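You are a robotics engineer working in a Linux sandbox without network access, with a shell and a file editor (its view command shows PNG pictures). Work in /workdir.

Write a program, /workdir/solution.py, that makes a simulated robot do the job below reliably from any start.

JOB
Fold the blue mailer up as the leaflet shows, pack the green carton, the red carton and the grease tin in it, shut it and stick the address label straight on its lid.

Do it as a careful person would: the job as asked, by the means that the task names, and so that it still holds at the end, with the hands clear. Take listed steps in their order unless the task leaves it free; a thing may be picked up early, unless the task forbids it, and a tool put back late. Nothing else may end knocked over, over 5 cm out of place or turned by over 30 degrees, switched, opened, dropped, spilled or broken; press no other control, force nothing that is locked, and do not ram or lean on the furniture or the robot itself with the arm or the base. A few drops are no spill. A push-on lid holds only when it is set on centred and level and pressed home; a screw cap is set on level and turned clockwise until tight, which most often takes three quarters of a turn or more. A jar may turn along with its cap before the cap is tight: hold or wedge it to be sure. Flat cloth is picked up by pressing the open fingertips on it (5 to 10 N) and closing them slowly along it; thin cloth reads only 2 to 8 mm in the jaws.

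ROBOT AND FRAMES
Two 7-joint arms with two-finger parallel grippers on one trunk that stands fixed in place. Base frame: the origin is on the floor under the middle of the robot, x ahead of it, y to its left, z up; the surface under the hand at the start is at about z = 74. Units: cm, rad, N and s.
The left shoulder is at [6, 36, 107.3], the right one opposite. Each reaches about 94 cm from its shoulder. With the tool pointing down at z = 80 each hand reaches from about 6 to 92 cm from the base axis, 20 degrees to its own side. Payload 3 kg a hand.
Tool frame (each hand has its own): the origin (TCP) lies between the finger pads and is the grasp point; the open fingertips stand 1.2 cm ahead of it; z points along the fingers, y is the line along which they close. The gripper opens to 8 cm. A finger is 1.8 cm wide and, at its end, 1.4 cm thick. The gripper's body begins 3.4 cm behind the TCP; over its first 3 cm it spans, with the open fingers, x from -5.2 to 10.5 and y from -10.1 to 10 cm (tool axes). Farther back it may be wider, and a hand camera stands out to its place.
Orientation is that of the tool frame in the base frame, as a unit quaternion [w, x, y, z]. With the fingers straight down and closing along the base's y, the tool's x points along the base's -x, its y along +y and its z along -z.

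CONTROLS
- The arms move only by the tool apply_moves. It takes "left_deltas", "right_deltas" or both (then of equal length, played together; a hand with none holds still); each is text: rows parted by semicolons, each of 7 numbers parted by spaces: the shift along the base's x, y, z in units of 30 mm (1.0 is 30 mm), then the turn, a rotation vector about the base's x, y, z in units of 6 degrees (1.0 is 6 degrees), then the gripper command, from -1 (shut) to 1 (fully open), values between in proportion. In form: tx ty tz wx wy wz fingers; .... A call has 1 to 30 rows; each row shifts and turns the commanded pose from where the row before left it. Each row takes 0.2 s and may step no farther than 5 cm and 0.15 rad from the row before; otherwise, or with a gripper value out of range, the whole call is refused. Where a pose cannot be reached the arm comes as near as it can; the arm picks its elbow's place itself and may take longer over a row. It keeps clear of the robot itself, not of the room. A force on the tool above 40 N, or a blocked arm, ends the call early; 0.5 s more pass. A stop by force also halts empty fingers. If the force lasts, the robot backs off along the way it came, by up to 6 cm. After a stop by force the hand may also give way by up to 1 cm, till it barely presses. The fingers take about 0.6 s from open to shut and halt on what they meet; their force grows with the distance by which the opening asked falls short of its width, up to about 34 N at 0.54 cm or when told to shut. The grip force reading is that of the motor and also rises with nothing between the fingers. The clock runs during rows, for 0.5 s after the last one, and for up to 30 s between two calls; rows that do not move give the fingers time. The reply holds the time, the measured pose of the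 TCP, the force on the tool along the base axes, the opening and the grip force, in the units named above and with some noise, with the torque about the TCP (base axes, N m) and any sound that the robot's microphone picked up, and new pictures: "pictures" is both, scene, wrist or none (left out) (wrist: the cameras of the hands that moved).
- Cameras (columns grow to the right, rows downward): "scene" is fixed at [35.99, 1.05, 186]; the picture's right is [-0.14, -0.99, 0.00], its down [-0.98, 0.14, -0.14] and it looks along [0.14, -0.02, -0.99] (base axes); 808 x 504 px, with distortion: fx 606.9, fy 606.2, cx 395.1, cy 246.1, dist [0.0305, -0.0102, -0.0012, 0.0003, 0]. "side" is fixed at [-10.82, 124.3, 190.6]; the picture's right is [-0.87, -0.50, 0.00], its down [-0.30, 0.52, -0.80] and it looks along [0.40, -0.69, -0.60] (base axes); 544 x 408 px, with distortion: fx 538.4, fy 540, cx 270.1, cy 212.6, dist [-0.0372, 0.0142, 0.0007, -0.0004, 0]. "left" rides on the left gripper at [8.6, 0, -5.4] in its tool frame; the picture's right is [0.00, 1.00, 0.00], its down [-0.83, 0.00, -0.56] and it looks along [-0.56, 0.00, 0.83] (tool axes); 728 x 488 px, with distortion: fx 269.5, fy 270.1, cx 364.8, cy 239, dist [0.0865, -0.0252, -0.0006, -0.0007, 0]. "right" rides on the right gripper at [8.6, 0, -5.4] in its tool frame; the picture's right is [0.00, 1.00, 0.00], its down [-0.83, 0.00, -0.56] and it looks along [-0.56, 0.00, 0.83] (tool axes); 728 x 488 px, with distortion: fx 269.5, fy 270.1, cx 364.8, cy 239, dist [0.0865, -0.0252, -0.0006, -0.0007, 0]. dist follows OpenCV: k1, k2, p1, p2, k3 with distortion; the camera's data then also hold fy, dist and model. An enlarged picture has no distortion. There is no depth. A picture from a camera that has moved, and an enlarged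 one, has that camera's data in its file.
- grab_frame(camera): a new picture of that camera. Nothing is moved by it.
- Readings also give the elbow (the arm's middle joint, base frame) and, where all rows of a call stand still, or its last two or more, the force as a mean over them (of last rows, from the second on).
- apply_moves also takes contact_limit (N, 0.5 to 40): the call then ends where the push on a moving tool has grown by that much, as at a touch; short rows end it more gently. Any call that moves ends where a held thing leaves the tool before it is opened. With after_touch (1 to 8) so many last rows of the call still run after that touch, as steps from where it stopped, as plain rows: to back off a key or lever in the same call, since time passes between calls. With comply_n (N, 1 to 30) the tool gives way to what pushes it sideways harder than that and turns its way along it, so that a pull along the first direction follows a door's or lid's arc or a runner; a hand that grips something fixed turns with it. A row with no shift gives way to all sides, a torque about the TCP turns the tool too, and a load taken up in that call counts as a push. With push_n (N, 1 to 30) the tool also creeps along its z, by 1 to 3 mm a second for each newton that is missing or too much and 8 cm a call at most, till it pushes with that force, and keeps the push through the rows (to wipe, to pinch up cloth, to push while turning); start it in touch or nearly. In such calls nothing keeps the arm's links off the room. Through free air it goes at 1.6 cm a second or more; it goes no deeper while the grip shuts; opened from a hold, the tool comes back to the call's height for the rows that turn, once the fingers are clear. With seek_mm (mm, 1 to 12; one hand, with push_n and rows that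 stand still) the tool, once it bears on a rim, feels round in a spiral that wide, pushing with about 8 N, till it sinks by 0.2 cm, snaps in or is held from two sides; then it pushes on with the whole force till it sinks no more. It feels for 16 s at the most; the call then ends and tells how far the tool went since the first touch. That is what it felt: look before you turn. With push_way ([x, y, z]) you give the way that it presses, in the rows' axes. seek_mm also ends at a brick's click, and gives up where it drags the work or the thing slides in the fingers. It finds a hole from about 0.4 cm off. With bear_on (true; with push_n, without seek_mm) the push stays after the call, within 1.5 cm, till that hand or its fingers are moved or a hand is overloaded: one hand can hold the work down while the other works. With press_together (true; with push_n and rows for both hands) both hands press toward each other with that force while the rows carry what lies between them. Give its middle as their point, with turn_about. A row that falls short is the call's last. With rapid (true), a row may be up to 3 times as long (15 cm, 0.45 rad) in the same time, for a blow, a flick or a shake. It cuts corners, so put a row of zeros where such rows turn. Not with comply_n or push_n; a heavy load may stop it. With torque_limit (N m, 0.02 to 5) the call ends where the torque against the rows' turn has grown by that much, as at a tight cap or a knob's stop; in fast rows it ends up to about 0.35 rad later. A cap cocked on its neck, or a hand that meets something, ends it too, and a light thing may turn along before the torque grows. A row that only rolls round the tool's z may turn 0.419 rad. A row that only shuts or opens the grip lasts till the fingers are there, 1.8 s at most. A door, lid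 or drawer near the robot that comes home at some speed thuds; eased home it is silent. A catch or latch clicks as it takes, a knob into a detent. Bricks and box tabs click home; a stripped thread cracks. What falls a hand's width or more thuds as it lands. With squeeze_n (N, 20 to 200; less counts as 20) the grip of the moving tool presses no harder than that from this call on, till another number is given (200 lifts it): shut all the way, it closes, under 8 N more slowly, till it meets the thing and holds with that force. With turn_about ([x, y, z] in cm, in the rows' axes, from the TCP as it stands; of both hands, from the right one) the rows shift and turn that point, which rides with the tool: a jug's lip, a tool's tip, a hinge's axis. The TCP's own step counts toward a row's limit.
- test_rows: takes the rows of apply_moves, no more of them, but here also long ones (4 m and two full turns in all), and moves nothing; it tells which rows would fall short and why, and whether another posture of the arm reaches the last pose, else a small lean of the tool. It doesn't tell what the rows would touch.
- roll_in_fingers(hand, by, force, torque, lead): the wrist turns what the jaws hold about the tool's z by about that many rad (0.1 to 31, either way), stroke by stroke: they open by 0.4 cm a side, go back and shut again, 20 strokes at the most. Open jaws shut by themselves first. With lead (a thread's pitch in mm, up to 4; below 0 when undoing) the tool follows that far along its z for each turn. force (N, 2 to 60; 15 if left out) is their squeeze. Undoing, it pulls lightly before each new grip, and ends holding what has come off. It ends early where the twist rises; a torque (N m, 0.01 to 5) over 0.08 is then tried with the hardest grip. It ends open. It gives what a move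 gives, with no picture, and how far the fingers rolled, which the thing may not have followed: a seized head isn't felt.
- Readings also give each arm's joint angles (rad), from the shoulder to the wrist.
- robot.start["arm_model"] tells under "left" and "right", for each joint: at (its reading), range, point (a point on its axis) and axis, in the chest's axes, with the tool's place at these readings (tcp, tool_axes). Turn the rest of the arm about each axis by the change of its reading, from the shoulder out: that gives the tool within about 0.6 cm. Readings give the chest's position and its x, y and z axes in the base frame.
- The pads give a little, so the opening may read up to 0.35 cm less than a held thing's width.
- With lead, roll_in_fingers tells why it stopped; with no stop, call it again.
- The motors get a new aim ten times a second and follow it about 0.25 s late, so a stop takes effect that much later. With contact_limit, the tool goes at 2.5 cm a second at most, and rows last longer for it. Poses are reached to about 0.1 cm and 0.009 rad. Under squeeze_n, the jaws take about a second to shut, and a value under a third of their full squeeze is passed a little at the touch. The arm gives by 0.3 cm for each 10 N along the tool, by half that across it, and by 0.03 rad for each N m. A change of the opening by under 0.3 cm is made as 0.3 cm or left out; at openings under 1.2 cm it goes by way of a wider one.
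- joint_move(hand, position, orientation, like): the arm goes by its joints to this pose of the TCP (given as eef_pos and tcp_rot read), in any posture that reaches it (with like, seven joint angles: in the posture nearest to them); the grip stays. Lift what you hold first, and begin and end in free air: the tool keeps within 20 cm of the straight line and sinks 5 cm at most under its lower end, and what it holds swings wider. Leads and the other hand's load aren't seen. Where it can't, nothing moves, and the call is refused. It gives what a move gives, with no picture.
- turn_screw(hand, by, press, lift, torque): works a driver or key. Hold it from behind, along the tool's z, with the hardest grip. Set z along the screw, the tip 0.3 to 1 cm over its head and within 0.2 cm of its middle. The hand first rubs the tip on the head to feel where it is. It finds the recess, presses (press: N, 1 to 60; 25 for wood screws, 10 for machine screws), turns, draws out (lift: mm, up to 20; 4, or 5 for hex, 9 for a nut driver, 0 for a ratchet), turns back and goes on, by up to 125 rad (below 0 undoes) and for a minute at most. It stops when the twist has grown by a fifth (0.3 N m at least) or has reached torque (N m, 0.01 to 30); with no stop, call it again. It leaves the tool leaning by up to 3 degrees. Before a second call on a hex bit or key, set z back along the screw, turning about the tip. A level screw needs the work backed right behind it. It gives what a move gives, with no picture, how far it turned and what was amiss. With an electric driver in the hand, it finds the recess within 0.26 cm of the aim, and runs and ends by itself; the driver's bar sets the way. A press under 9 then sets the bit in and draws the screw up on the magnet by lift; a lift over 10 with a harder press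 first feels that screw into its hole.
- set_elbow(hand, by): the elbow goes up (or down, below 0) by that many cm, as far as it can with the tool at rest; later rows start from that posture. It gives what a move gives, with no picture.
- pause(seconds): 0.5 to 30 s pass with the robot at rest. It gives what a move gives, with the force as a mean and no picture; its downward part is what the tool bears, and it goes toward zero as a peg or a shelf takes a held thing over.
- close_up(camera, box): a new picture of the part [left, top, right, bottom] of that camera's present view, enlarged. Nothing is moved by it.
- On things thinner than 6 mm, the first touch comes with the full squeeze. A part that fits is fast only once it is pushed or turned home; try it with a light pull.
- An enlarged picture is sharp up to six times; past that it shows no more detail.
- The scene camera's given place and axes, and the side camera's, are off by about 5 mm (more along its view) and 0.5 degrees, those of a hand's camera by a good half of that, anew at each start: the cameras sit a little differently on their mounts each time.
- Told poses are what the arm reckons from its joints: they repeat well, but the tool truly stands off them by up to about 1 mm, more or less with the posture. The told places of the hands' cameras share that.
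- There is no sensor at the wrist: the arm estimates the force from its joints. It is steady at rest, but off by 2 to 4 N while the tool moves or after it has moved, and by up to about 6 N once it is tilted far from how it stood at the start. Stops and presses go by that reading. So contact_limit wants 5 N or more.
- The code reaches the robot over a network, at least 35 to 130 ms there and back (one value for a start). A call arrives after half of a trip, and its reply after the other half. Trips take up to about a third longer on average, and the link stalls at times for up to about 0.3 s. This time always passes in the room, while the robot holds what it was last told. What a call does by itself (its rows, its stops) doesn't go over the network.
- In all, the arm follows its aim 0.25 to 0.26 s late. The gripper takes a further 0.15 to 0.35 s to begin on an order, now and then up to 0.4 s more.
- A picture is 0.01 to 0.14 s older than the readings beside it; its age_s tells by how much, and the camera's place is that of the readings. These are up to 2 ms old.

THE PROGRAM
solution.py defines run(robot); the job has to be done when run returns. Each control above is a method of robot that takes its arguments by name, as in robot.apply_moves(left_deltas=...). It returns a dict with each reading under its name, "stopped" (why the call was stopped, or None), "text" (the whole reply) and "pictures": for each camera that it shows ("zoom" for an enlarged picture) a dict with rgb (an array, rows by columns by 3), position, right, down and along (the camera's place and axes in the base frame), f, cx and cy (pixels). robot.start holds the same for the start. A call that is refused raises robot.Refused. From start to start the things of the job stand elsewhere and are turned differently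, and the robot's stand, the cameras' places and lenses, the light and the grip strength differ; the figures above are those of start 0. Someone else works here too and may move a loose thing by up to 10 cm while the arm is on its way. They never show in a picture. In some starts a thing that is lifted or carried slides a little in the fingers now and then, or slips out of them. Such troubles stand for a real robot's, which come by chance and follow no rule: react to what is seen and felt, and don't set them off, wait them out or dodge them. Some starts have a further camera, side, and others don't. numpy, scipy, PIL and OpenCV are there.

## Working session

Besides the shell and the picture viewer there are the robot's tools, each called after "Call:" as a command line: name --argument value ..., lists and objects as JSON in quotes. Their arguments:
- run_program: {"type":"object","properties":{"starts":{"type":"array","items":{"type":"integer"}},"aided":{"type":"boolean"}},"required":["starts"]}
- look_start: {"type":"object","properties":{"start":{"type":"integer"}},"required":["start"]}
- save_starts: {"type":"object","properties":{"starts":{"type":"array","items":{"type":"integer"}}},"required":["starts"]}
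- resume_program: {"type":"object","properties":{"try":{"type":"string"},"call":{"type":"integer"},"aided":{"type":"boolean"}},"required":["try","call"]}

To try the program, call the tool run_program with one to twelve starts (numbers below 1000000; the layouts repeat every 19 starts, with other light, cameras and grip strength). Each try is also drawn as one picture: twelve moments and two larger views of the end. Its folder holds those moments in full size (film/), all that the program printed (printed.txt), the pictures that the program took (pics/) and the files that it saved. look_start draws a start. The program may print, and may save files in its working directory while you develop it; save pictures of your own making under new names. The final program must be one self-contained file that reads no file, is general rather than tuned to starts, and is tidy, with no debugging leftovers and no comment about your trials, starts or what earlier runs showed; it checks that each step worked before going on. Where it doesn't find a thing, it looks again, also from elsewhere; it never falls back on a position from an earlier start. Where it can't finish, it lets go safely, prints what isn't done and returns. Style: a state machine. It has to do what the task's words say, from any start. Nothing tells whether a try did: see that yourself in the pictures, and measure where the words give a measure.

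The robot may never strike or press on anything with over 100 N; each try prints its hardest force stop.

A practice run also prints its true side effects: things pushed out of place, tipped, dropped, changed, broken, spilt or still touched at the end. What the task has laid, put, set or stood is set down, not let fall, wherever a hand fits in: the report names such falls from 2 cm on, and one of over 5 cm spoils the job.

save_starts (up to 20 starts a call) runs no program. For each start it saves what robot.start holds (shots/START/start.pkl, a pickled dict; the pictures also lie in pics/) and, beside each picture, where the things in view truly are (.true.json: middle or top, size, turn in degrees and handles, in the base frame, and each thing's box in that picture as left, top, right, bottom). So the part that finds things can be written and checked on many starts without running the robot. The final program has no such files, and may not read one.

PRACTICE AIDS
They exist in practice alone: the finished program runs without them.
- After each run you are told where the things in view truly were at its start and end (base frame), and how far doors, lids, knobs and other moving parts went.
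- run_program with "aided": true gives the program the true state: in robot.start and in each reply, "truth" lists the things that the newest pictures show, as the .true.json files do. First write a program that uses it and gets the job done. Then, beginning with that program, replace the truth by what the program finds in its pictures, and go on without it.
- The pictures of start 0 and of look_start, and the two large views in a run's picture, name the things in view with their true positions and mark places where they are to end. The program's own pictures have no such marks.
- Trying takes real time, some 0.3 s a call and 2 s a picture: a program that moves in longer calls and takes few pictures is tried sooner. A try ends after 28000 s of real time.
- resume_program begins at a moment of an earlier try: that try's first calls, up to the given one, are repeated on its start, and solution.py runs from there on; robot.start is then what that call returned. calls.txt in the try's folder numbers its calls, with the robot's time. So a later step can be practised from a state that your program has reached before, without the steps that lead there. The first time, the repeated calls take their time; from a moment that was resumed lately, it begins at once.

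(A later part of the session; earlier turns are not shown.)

```bash
cd /workdir; cat dev/f/32_eyes.py dev/f/34_eyes.py
```

```text
# ---------------------------------------------------------------- what the things look like

def blank_shape():
    names, creases = list(PANELS), []
    for index, panel in enumerate(PANELS.values()):
        if panel.parent:
            way = np.abs(panel.outward[::-1])
            ends = panel.outline[np.abs((panel.outline - panel.hinge) @ panel.outward) < 0.01] @ way
            creases.append((index, names.index(panel.parent), panel.hinge + way * ends.mean(), way, np.ptp(ends) / 2))
    return Shape(BLUE, [panel.outline for panel in PANELS.values()], CARD, creases)


def mailer_placing(frame, folds):
    R, t = map(np.array, zip(*(placement(name, folds) for name in PANELS)))
    return frame.R @ R, frame.to_base(t)


def rectangle(half_u, v0, v1):
    return np.array([(-half_u, v0), (half_u, v0), (half_u, v1), (-half_u, v1)])


def turned(outline, yaw):
    return outline @ rot_z(yaw)[:2, :2].T


def stains(view, colour, points):
    """Where among the points the view has the colour, with the gaps that print leaves in it closed."""
    evidence = ramp(np.nan_to_num(view.plan(colour, points)), 0.5, 0.8)
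    return cv2.morphologyEx(evidence, cv2.MORPH_CLOSE, np.ones((5, 5), np.uint8))


GOOD_HEIGHT = 1.6
REACHES = (1, 0.6, 0.35, 0.2, 0.15)


class Thing(namedtuple('Thing', 'top yaw height', defaults=(GOOD_HEIGHT,))):
    """The middle of its top, the way along that top, and its own height."""

    def stands(self):
        return self.height > 2 * GOOD_HEIGHT

    def spot(self):
        """Where its top would be if it lay flat."""
        return self.top - rise(self.height - GOOD_HEIGHT)


class Plain(Shape):
    """A thing that is told by its level top of one colour."""

    def __init__(self, colour, outline, yaws):
        super().__init__(colour, [outline], spacing=0.25)
        self.yaws = yaws

    def find(self, views, points):
        """The thing, if the views show it clearly among the points, which lie at about the height of its top."""
        fits = []
        for view in views:
            (x, y, yaw), score = search(stains(view, self.colour, points), points,
                                        lambda yaw: [turned(self.rim[0], yaw)], self.yaws, 0.8)
            if score > 0.3:
                fits.append(fit(self, lambda x: (rot_z(x[3])[None], x[None, :3]), (x, y, points[0, 0, 2], yaw),
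                                (1, 1, 0.7, 8), views, REACHES))
        best = max(filter(self.is_clear, fits), key=Fit.merit, default=None)
        return best and Thing(best.x[:3], best.x[3])

    def is_clear(self, result):
        return result.clearest > 0.55 * len(self.rim[0])


class Carton(Shape):
    """A carton that is coloured but for half of its printed face. It may rest on any of its faces."""

    HALF = vec(4, 2.5, 0.73)
    FACES = [rot_x(angle) for angle in (0, 90, 180, 270)] + [rot_z(90) @ rot_y(angle) for angle in (90, 270)]

    def __init__(self, colour):
        halves = np.abs(self.FACES) @ self.HALF
        self.R = np.transpose(self.FACES, (0, 2, 1))
        self.t, self.heights = self.R[..., 2] * halves[:, 2:], 2 * halves[:, 2]
        super().__init__(colour, [rectangle(u, -v * (face > 0), v) for face, (u, v, _) in enumerate(halves)],
                         spacing=0.25)

    def placing(self, values, face):
        """With that face up, and its middle at the x, y and z of the values."""
        R = rot_z(values[3]) @ self.FACES[face]
        return R @ self.R, (self.t - self.t[face]) @ R.T + values[:3]

    def find(self, views, points):
        """The carton, if the views show it clearly among the points, which lie about as high as a flat one's top."""
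        spots = [(view, spot) for view in views for spot in self.spots(view, points)]
        best, thing = 0.0, None
        for face in range(6) if spots else ():
            values = max((self.guess(*spot, face) for spot in spots), key=lambda x: self.likeness(x, face, views))
            values = values if face else self.right_way_round(values, views)
            result = fit(self, lambda x: self.placing(x, face), values, (1, 1, 0.5, 8), views, REACHES)
            merit = result.merit() + 20 * self.likeness(result.x, face, views) + 50 * (face == 0)
            if result.clearest > 45 and merit > best:
                best, thing = merit, Thing(result.x[:3], result.x[3], self.heights[face])
        return thing

    def spots(self, view, points):
        """The middles of the two largest stains that may be the carton."""
        _, _, stats, middles = cv2.connectedComponentsWithStats(np.uint8(stains(view, self.colour, points) > 0.5))
        areas = stats[:, cv2.CC_STAT_AREA] * CELL ** 2
        likely = [index for index in np.argsort(-areas) if 4 < areas[index] < 150]
        return [points[int(row), int(column)] for column, row in middles[likely[:2]]]

    def guess(self, view, spot, face):
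        """The values that best explain the stain at that spot, with that face up."""
        def outlines_at(yaw):
            rims = self.outlines(self.placing(vec(*spot[:2], top, yaw), face), view.position)
            return [cast(rim, view.position, spot[2]) - spot[:2] for rim in (rims if face else rims[:1])]

        top, points = spot[2] - GOOD_HEIGHT + self.heights[face], around(spot, 12)
        (x, y, yaw), _ = search(stains(view, self.colour, points), points, outlines_at, range(-180, 180, 10), 0.8)
        return vec(x, y, top, yaw)

    def right_way_round(self, values, views):
        """Of the two ways in which a face-up carton may have its coloured half there, the one with a white half."""
        def whiteness(x, view):
            pixels = view.project(grid(-3.5, 3.5, -2.2, -0.3, 0, CELL) @ rot_z(x[3]).T + x[:3])
            blue, _, light = (sample(tint, pixels) for tint in view.tints)
            return np.percentile(light - 1.5 * np.abs(blue), 70)

        other = values + (*turned(vec(0, self.HALF[1]), values[3]), 0, 180)
        votes = [np.clip(whiteness(values, view) - whiteness(other, view), -0.2, 0.2)
                 * max(self.likeness(x, 0, [view]) for x in (values, other)) for view in views]
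        return values if sum(votes) > 0 else other

    def likeness(self, values, face, views):
        return sum(max(cover(self, self.placing(values, face), [view], 0.4), 0) for view in views)


class Tin:
    """The grease tin, told by a patch with white words that is bluer than the plain grey lid on all its sides.

    Upside down it is a plain grey disc.
    """

    PATCH = [(u0, u0 + width, -0.75, 0.75) for u0, width in ((-1.8, 0.9), (-0.9, 1.8), (0.9, 0.9))]
    BESIDE = [(u0, u0 + 1.5, v0, v0 + 0.8) for u0 in (-1.5, 0) for v0 in (-1.9, 1.1)]
    BEYOND = [(u0, u0 + 0.4, -0.6, 0.6) for u0 in (-2.5, 2.1)]

    BOTTOM = Plain(GREY, np.array([turned(vec(2.5, 0), angle) for angle in range(0, 360, 30)]), yaws=[0])

    def find(self, views, points):
        best, thing = 0.17, None
        for view in views:
            pixels = view.project(points)
            tints = [sample(tint, pixels) for tint in view.tints]
            whole = cv2.erode(np.uint8(view.shows(pixels)), np.ones((int(5 / CELL),) * 2, np.uint8))
            for yaw in range(0, 180, 15):
                scores = self.likeness(*tints, yaw) * whole
                if scores.max() > best:
                    best, thing = scores.max(), Thing(points.reshape(-1, 3)[scores.argmax()], yaw)
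        return thing or self.BOTTOM.find(views, points)

    def likeness(self, blue, green, light, yaw):
        def means(image, boxes):
            masks = [ramp(np.max([u0 - u, u - u1, v0 - v, v - v1], 0), CELL / 2, -CELL / 2) for u0, u1, v0, v1 in boxes]
            return np.array([cv2.filter2D(image, -1, mask / mask.sum()) for mask in masks])

        u, v = np.moveaxis(turned(grid(-3, 3 + CELL, -3, 3 + CELL, 0, CELL)[..., :2], -yaw), -1, 0)
        lid, whole = means(blue, self.BESIDE), [(-1.6, 1.6, -1.7, 1.7)]
        contrast = means(blue, self.PATCH).min(0) - np.maximum(lid.max(0), means(blue, self.BEYOND).max(0))
        left, words, right = means(light, self.PATCH)
        faults = (np.ptp(lid, axis=0) - 0.15, -0.15 - lid.min(0), 2 * means(np.abs(green), whole)[0] - 0.2,
                  -0.8 - words, 0.08 + np.maximum(left, right) - words)
        return contrast - np.maximum(faults, 0).sum(0)


MAILER = blank_shape()
GOODS = {'green carton': Carton(GREEN), 'red carton': Carton(RED), 'grease tin': Tin()}
LABEL = Plain(WHITE, rectangle(3, -4, 4), yaws=range(-180, 0, 10))
BOARD = rectangle(6, -12.5, 12.5)
BOARD_TOP, FEEDER_TOP = 0.8, 7.5


# ---------------------------------------------------------------- finding the things

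FLAT = dict.fromkeys(PANELS, 0.0)
OVERHEAD = rise(1e4)
TABLE_GRID = grid(10, 106, -62, 66, TABLE, 0.5)
MOUNT_SPREAD = (0.5, 0.5, 0.8, 0.5, 0.5, 0.5) + (0.25, 0.25, 0.4, 0.3, 0.3, 0.3) * 2
LOOKOUT = {'left': [Pose(vec(66, 20, 102), tool(0), None)], 'right': [Pose(vec(66, -20, 102), tool(0), None)]}
LABEL_OUT = 3.6                                 # from the TCP to the middle of a label that is held as planned
SPRUNG_TOGETHER = {'floor': 'back', 'left top': 'left inner', 'right top': 'right inner'}


Pinched = namedtuple('Pinched', 'lean aside out droop')     # a held label: its turn, its middle's offset, its bend


def merged(views, colour, points):
    """The most of the colour that any of the views has at each point."""
    return np.nan_to_num(np.fmax.reduce([view.plan(colour, points) for view in views]))


def shadow(frame, folds, eye):
    """The mailer's outlines as they fall on the table when seen from the eye."""
    return [cast(rim, eye, TABLE) for rim in MAILER.outlines(mailer_placing(frame, folds), eye)]


def search_mailer(evidence, points, near, folds, eye):
    def outlines_at(yaw):
        return [rim - (near.x, near.y) for rim in shadow(Frame(near.x, near.y, yaw), folds, eye)]

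    return Frame(*search(evidence, points, outlines_at, near.yaw + np.arange(-48, 49, 4), 1.5)[0])


class Sighting(namedtuple('Sighting', 'frame folds fit')):
    def share(self):
        return self.fit.found / max(self.fit.sought, 100)


def fit_mailer(views, frame, folds, free):
    def read(x):
        return Frame(*x[:3]), dict(zip(PANELS, x[3:]))

    spread = [1, 1, 3] + [12 if name in free else 0.01 if name == 'floor' else 2 for name in PANELS]
    result = fit(MAILER, lambda x: mailer_placing(*read(x)), [frame.x, frame.y, frame.yaw, *map(folds.get, PANELS)],
                 spread, views, (1.2, 0.7, 0.4, 0.25, 0.2))
    frame, fitted = read(result.x)
    return Sighting(frame, dict(folds, **{name: fitted[name] for name in free}), result)


def scan_folds(views, frame, folds, free):
    """Tries each free fold through its range, for the angles at which the mailer best covers the blue."""
    for name in free:
        names = name, SPRUNG_TOGETHER.get(name, name)
        trials = [folds] + [dict(folds, **dict.fromkeys(names, angle)) for angle in np.arange(0.0, 101, 10)]
        folds = max(trials, key=lambda trial: cover(MAILER, mailer_placing(frame, trial), views))
    return folds


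def sight_mailer(views, frame, guesses, free):
    """Starts from each guess at the folds, and tries other places and folds while these fit better."""
    def best_of(starts, *known):
        sightings = [*known] + [fit_mailer(views, *start, free) for start in starts]
        return max(sightings, key=lambda sighting: sighting.fit.merit() + 4 * (sighting is sightings[0]))

    best = best_of((frame, folds) for folds in guesses)
    points = around(frame.origin, 48, 0.5)
    evidence = np.nan_to_num(views[0].plan(BLUE, points), nan=0.4)
    for _ in range(4):
        starts = [(search_mailer(evidence, points, best.frame, folds, views[0].position), folds) for folds in guesses]
        starts = [start for start in starts if start[0].offset_from(best.frame) > 1.2]
        scanned = scan_folds(views, best.frame, best.folds, free)
        if best.frame.offset_from(frame) > 1 or any(abs(scanned[name] - best.folds[name]) > 8 for name in free):
            starts.append((best.frame, scanned))
        before, best = best, best_of(starts, best)
        if best is before:
            break
    return best


def table_edge(views):
    """The x at which the wood begins."""
    points = grid(12, 56, -36, 36, TABLE, 0.2)
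    wood = np.array([view.plan(WOOD, points) for view in views])
    steps = np.nansum(wood[..., 4:] - wood[..., :-4], axis=(0, 1))
    return points[0, 2 + steps.argmax(), 0]


def rear_and_board(views, mailer, edge):
    """The x of the leaflet's foot and the order board's frame, from where no view has bare wood."""
    x, y = TABLE_GRID[..., 0], TABLE_GRID[..., 1]
    blank = silhouette([(rim - TABLE_GRID[0, 0, :2]) / 0.5 for rim in shadow(mailer, FLAT, OVERHEAD)], x.shape)
    taken = np.uint8((merged(views, WOOD, TABLE_GRID) < 0.5) & (blank == 0) & (x > edge))
    taken = cv2.morphologyEx(taken, cv2.MORPH_OPEN, np.ones((5, 5), np.uint8))
    rear = x[(taken > 0) & (x > edge + 35) & (y > -15) & (y < 18)].min(initial=x.max())
    board, score = search(taken * (x < rear), TABLE_GRID, lambda yaw: [turned(BOARD, yaw)], range(0, 180, 4), 1.5)
    if score < 0.4:
        raise Trouble('the order board is not seen')
    return rear, Frame(*board)


class Eyes:
    """Takes the pictures and finds the things in them."""

    def __init__(self, arms):
        self.arms = arms
        self.cameras = {name: Camera() for name in ('scene',) + HANDS}
        self.overhead = self.table = None

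    def view(self, name):
        return View(self.arms.call('grab_frame', camera=name)['pictures'][name], self.cameras[name])

    def close_view(self, point, radius):
        """An enlarged picture from the scene camera round that point."""
        half = vec(1.3, 1) * self.overhead.focal[0] * radius / np.linalg.norm(point - self.overhead.position)
        middle = np.clip(self.overhead.project(point), half, self.overhead.size - half)
        box = np.clip([*(middle - half), *(middle + half)], 0, np.tile(self.overhead.size, 2)).astype(int)
        reply = self.arms.call('close_up', camera='scene', box=box.tolist())
        return View(reply['pictures']['zoom'], self.cameras['scene'])

    def views_of(self, point, radius, hands=HANDS):
        return [self.close_view(point, radius)] + [self.view(hand) for hand in hands]

    def tour(self):
        """Whole pictures from all cameras with the hands parked, and from the hands at their lookouts."""
        self.arms.park()
        views = [self.view(name) for name in self.cameras]
        self.arms.move(LOOKOUT, **FAST)
        views += [self.view(hand) for hand in HANDS]
        self.arms.park()
        return views

    def survey(self):
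        """Finds the flat blank and the bench; the blank also shows how the cameras sit on their mounts."""
        def place(x):
            for camera, mount in zip(self.cameras.values(), x[3:].reshape(-1, 6)):
                camera.mount = mount
            return mailer_placing(Frame(*x[:3]), FLAT)

        views = self.tour()
        self.overhead = views[0]
        for camera in self.cameras.values():
            camera.balance([view for view in views if view.camera is camera])
        rough = search_mailer(merged(views, BLUE, TABLE_GRID), TABLE_GRID, Frame(50, 0, -90), FLAT, OVERHEAD)
        result = fit(MAILER, place, [rough.x, rough.y, rough.yaw] + [0] * len(MOUNT_SPREAD), (5, 5, 10) + MOUNT_SPREAD,
                     views + [self.close_view(rough.to_base((0, 8, 0)), 27)], (2.5, 1.8, 1, 0.5, 0.3, 0.2, 0.2))
        if result.found < max(0.7 * result.sought, 500):
            raise Trouble('the flat mailer is not seen clearly')
        mailer, edge = Frame(*result.x[:3]), table_edge(views[1:])
        rear, board = rear_and_board(views, mailer, edge)
        self.table = grid(edge - 4, rear, -62, 66, 0, CELL)
        label = LABEL.find(views, self.table + rise(TABLE + FEEDER_TOP))
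        if not label:
            raise Trouble('the address label is not seen')
        return mailer, Bench(edge, rear, board, label)

    def find_mailer(self, frame, guesses, free, parked):
        """Its frame and its folds, of which only the free ones are taken from the pictures."""
        flat = min(guesses[-1]['left outer'], guesses[-1]['right outer']) < 45
        middle = frame.to_base((0, 6 if guesses[-1]['back'] < 45 else 2, 5))
        best = sight_mailer(self.views_of(middle, 27 if flat else 18), frame, guesses, free)
        if parked and best.share() < 0.6:
            best = sight_mailer(self.tour(), best.frame, guesses, free)
        if best.share() < (0.5 if parked else 0.3):
            raise Trouble('the mailer is not seen clearly')
        return best.frame, best.folds

    def find(self, shape, near, hands=HANDS):
        """The thing, if it is seen close to that point."""
        return shape.find(self.views_of(near, 14, hands), around(near, 16))

    def find_from_above(self, shape, near):
        hand = 'left' if near[1] > -12 else 'right'
        self.arms.move({hand: [Pose(vec(np.clip(near[0] + 4, 50, 66), near[1], 103), tool(0), None)]}, **FAST)
        views = self.views_of(near, 14, [hand])
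        self.arms.park()
        return shape.find(views, around(near, 16))

    def seek(self, shape, near):
        """Looks for the thing close to that point from the parks, then from above, then over the whole table."""
        return (self.find(shape, near) or self.find_from_above(shape, near)
                or shape.find(self.tour(), self.table + rise(near[2])))

    def find_held_label(self, hand, watcher, planned):
        """How the label lies in that hand, as the other one sees it."""
        def place(x):
            lean, aside, out, droop, sag = x
            R = pose.R @ rot_y(lean)
            return (R @ rot_x(90 - droop))[None], (pose.p + R @ (aside, sag, LABEL_OUT + out))[None]

        pose, views = self.arms.pose(hand), [self.view(watcher)]
        best = max((fit(LABEL, place, (planned.lean + turn, 0, out, planned.droop, 0.3), (12, 1, 1, 4, 0.15), views,
                        (1.2, 0.7, 0.4, 0.25, 0.15)) for out in (0, 1.2) for turn in (0, -18, 18)), key=Fit.merit)
        return Pinched(*best.x[:4]) if LABEL.is_clear(best) else planned
```

```bash
cd /workdir; cp -r dev/f dev/f_ctx17; dev/mk.sh 90_dev.py 91_truth.py 93_drop.py; wc -l solution.py; cat dev/f/90_dev.py dev/f/91_truth.py; cat dev/ev.sh dev/lg.sh
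```

```text
2150 solution.py


# ================= dev only
import sys, json, time, traceback
np.set_printoptions(precision=2, suppress=True, linewidth=200)
LOG = open('log.txt', 'w')
REC = open('looks.jsonl', 'w')
def log(*a):
    print(*a, file=LOG); LOG.flush()
def where():
    f = sys._getframe(); n = []
    while f:
        if f.f_code.co_name in Job.__dict__ and f.f_code.co_name not in ('go', 'run'): n.append('%s:%d' % (f.f_code.co_name, f.f_lineno))
        f = f.f_back
    return '<'.join(n)
TR = {}; ALL = {}; NC = [0]; PICS = []
def absorb(r):
    for t in r.get('truth') or []: TR[t['name']] = t; ALL[t['name']] = t
_call = Arms.call
def call(self, control, **k):
    try: r = _call(self, control, **k)
    except Trouble as e:
        log('REFUSED', e); NC[0] += 1; raise
    NC[0] += 1
    if control in ('grab_frame', 'close_up'):
        absorb(r); PICS.append((NC[0], k['camera'], control == 'close_up')); return r
    hs = [h for h in HANDS if h + '_deltas' in k or k.get('hand') == h]
    ex = [l for l in r['text'].split('\n') if not l.startswith(('left_', 'right_', 'chest', 'clock', 'stopped', 'stops so far')) and 'joints allow' not in l and l.strip()]
    log('#%d t=%.0f %s' % (NC[0], r['clock'], where().split('<')[0] if control == 'apply_moves' else control),
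        *['| %s e%.2f F%d,%d,%d o%.2f el%d,%d' % (h[0], np.linalg.norm(vec(*r[h + '_eef_pos']) - self.aim[h].p), *np.round(r[h + '_force']), r[h + '_opening'], *r[h + '_elbow'][:2]) for h in hs],
        (r['stopped'] or '')[:95], *[e[-110:] for e in ex])
    return r
Arms.call = call
ROWS = open('rows.jsonl', 'w')
_play = Arms.play
def play(self, rows, **k):
    for h, ps in rows.items():
        ROWS.write(json.dumps(dict(h=h, n=NC[0] + 1, w=where().replace('<run', ''), q=self.now[h + '_joint angles'], P=[[*p.p.round(2), *rotvec(p.R).round(2)] for p in ps])) + '\n')
    ROWS.flush(); return _play(self, rows, **k)
Arms.play = play
_str = Arms.straighten
def straighten(self, hand):
    j = vec(*self.now[hand + '_joint angles']); _str(self, hand); log('   straighten', hand, j, vec(*self.now[hand + '_joint angles']))
Arms.straighten = straighten
NAMES = {'front': 'front wall', 'back': 'back wall', 'lid': 'lid', 'tuck': 'tuck flap'}
for e in END.values():
    NAMES.update({e + ' outer': e + ' outer wall', e + ' top': e + ' wall top', e + ' inner': e + ' inner wall', e + ' front ear': e + ' front ear', e + ' back ear': e + ' back ear', e + ' wing': e + ' lid wing'})
SHORT = {n: ''.join(w[0].upper() if w in ('left', 'right', 'front', 'back') else w[0] if w != 'ear' else '' for w in n.split()) if n not in ('lid', 'tuck') else n for n in NAMES}
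PIV = {'front': (0, -5.66), 'back': (0, 5.66), 'lid': (0, 12.59), 'tuck': (0, 23.53)}
for sg, e in END.items():
    PIV.update({e + ' outer': (9.83 * sg, 0), e + ' top': (16.73 * sg, 0), e + ' inner': (17.41 * sg, 0), e + ' front ear': (9.48 * sg, -9.19), e + ' back ear': (9.48 * sg, 9.19), e + ' wing': (8.7 * sg, 17.9)})
def true_state(folds):
    got = {n: TR['blue mailer ' + m]['now'] for n, m in NAMES.items() if 'blue mailer ' + m in TR}
    full = dict(folds, **got); P = []; Q = []; W = []
    m = TR.get('blue mailer')
    if m: P.append((0, 0)); Q.append(m['centre'][:2]); W.append(1)
    for n in got:
        chain = []; p = PANELS[n].parent
        while p != 'floor': chain.append(p); p = PANELS[p].parent
        w = 1 if all(c in got for c in chain) else .15
        if n in ('tuck', 'left wing', 'right wing') and w < 1: continue
        P.append(on_panel(n, full, *PIV[n], .15)[:2]); Q.append(TR['blue mailer ' + NAMES[n]]['pivot'][:2]); W.append(w)
    if not P: return None, got
    P, Q, W = np.array(P, float), np.array(Q, float), np.array(W)[:, None]
    pm, qm = (P * W).sum(0) / W.sum(), (Q * W).sum(0) / W.sum(); a, c = (P - pm) * W, Q - qm
    s_, c_ = (a[:, 0] * c[:, 1] - a[:, 1] * c[:, 0]).sum(), (a * c).sum()
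    if m: s_ += 30 * sin(m['yaw']); c_ += 30 * cos(m['yaw'])
    if 'lid' in got: ax = TR['blue mailer lid']['axis']; s_ += 60 * ax[1]; c_ += 60 * ax[0]
    yaw = np.degrees(np.arctan2(s_, c_)); o = qm - rot_z(yaw)[:2, :2] @ pm
    return Frame(o[0], o[1], yaw), got
def fr(F): return F and [round(float(v), 2) for v in (F.x, F.y, F.yaw)]
def record(kind, **k):
    REC.write(json.dumps(dict(kind=kind, where=where(), pics=list(PICS), truth=TR, **k)) + '\n'); REC.flush()
def fresh(): TR.clear(); PICS.clear()
def show(got): return ' '.join('%s=%.0f' % (SHORT[n], v) for n, v in got.items() if abs(v) > .9)
EDGES={0:28.5,1:25.5,2:38,3:24,4:29.5,5:29,6:43.5,7:34,8:40,9:29,10:40,11:25.5,12:39.5,13:39.5,14:34.5,15:39,16:34,17:34.5,18:40}
CENTRES=[(46.0,2.7),(43.3,-1),(50.7,-6.4),(35.5,7.5),(41.6,-3.1),(46.9,9.5),(56.3,16.5),(51,11.7),(56.4,8.1),(46,3.1),(56.6,-2.1),(38,4.2),(55.1,-4.8),(52.3,-2),(51.8,-2.1),(58.1,-3),(47.3,5.5),(46.3,6.4),(51.8,-6.1)]
REAR=[50.5,51,54,55,51.5,49,53.5,50.5,52.5,50.5,50,50.5,53.5,54,53.5,50,55,55,53.5]
def tframe(n): t = ALL[n]; return Frame(*t['centre'][:2], t['yaw'])
def tframe(n): t = ALL[n]; return Frame(*t['centre'][:2], t['yaw'])
def wrap_method(cls, name):
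    def deco(f):
        orig = getattr(cls, name); setattr(cls, name, lambda self, *a, **k: f(orig, self, *a, **k)); return f
    return deco
LASTFIT = [None]
_sight = sight_mailer
def sight_mailer(*a):
    LASTFIT[0] = _sight(*a); return LASTFIT[0]
@wrap_method(Eyes, 'survey')
def _(orig, self):
    absorb(self.arms.now); fresh()
    try: M, B = orig(self)
    finally: T, _ = true_state(FLAT); record('survey', true=fr(T))
    lay = int(np.argmin([np.hypot(M.x - x, M.y - y) for x, y in CENTRES]))
    log('layout', lay, fr(M), 'true', fr(T), 'edge %.1f rear %.1f' % (B.edge, B.rear), fr(B.board.frame), fr(label_frame(B.label)))
    log('CAL', json.dumps({n: [c.cast, *c.mount.round(3)] for n, c in self.cameras.items()}), json.dumps([B.edge, B.rear, fr(B.board.frame), B.label.top.tolist(), B.label.yaw]))
    return M, B
@wrap_method(Eyes, 'find_mailer')
def _(orig, self, frame, guesses, free, parked):
    fresh()
    try: return orig(self, frame, guesses, free, parked)
    finally:
        b = LASTFIT[0]; M, got = true_state(b.folds)
        record('mailer', prior=fr(frame), folds=guesses[0], guesses=guesses, free=free, true=fr(M), got=got, seen=fr(b.frame), seen_folds=b.folds)
        log('      LOOK', re.sub(r'^look:\d+<|<run.*', '', where()), fr(b.frame), 'd=%.2f s=%.2f' % (b.frame.offset_from(frame), b.share()), 'ERR=%.2f' % b.frame.offset_from(M) if M else '',
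            *['%s=%.0f%s' % (SHORT.get(n, n), b.folds[n], '(%.0f)' % got[n] if n in got else '') for n in free], '|', show({n: v for n, v in got.items() if n not in free and abs(v - b.folds[n]) > 5 and n.split()[-1] not in ('top', 'inner')}))
def _find(orig, self, views, points):
    r = orig(self, views, points); name = next((n for n, s in GOODS.items() if s is self), 'address label'); t = TR.get(name)
    record('find', name=name, near=points.mean((0, 1)).tolist())
    log('      FIND', name, len(views), r and (r.top, round(float(r.yaw), 1), round(float(r.height), 1)), t and (t['centre'], t['yaw'], t['tilt'])); PICS.clear(); return r
wrap_method(Plain, 'find')(_find); wrap_method(Carton, 'find')(_find); wrap_method(Tin, 'find')(_find)
@wrap_method(Eyes, 'find_held_label')
def _(orig, self, *a):
    fresh(); r = orig(self, *a); P = self.arms.pose('right'); t = TR.get('address label'); record('held', p=P.p.tolist(), R=P.R.tolist())
    log('      HELD', vec(*r), t and ((t['centre'] - P.p) @ P.R @ rot_y(r.lean), t['yaw'], t['tilt'])); return r
@wrap_method(Job, 'label_on_lid')
def _(orig, self):
    r = orig(self); log('      STUCK', vec(*r)); return r
STOP = None
class Halt(BaseException): pass
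def _state(name):
    @wrap_method(Job, name)
    def _(orig, self):
        log('== %s' % name, 'call', NC[0])
        log('STATE', json.dumps(dict(state=name, call=NC[0], mailer=fr(self.mailer), folds=self.folds, hoped=self.hoped, to_do=self.to_do, side=self.side, clicks=self.arms.clicks, squeezes=self.squeezes, lean=self.lean, interrupted=self.interrupted, held=self.arms.held, places={k: v.tolist() for k, v in self.places.items()})))
        if name == STOP: raise Halt
        try: return orig(self)
        except Trouble as e: log('TROUBLE', e); raise
for _n in 'survey overhang front_wall square_up back_wall side_wall centre pick place wing crease_tuck shut take_label stick_label smooth_label inspect recover'.split(): _state(_n)
_run = run
def run(robot):
    try: _run(robot)
    except Halt: pass
    except Exception: log(traceback.format_exc()); print(traceback.format_exc()[-600:])
#!/bin/bash
# events only
for r in "$@"; do echo "--- $r $(grep -o '^layout [0-9]*' $r/log.txt)"; grep -v '^STATE\|^CAL' $r/log.txt | grep 'TROUBLE\|HELD\|STUCK\|thud\|REFUSED\|force\|far as\|left the tool\|Traceback\|None' | cut -c1-170 | head -${N:-14}; done
#!/bin/bash
# condensed log: looks, states, unusual moves
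grep -v '^STATE\|^CAL\|straighten\|^#[0-9]* t=[0-9.]* [a-z_:0-9]* \(| [lr] e0\.[0-6][0-9] F-\?[0-9],-\?[0-9],-\?1\?[0-9] o[0-9.]* el[-0-9,]* \)*$' $1/log.txt | cut -c1-${2:-190}
```

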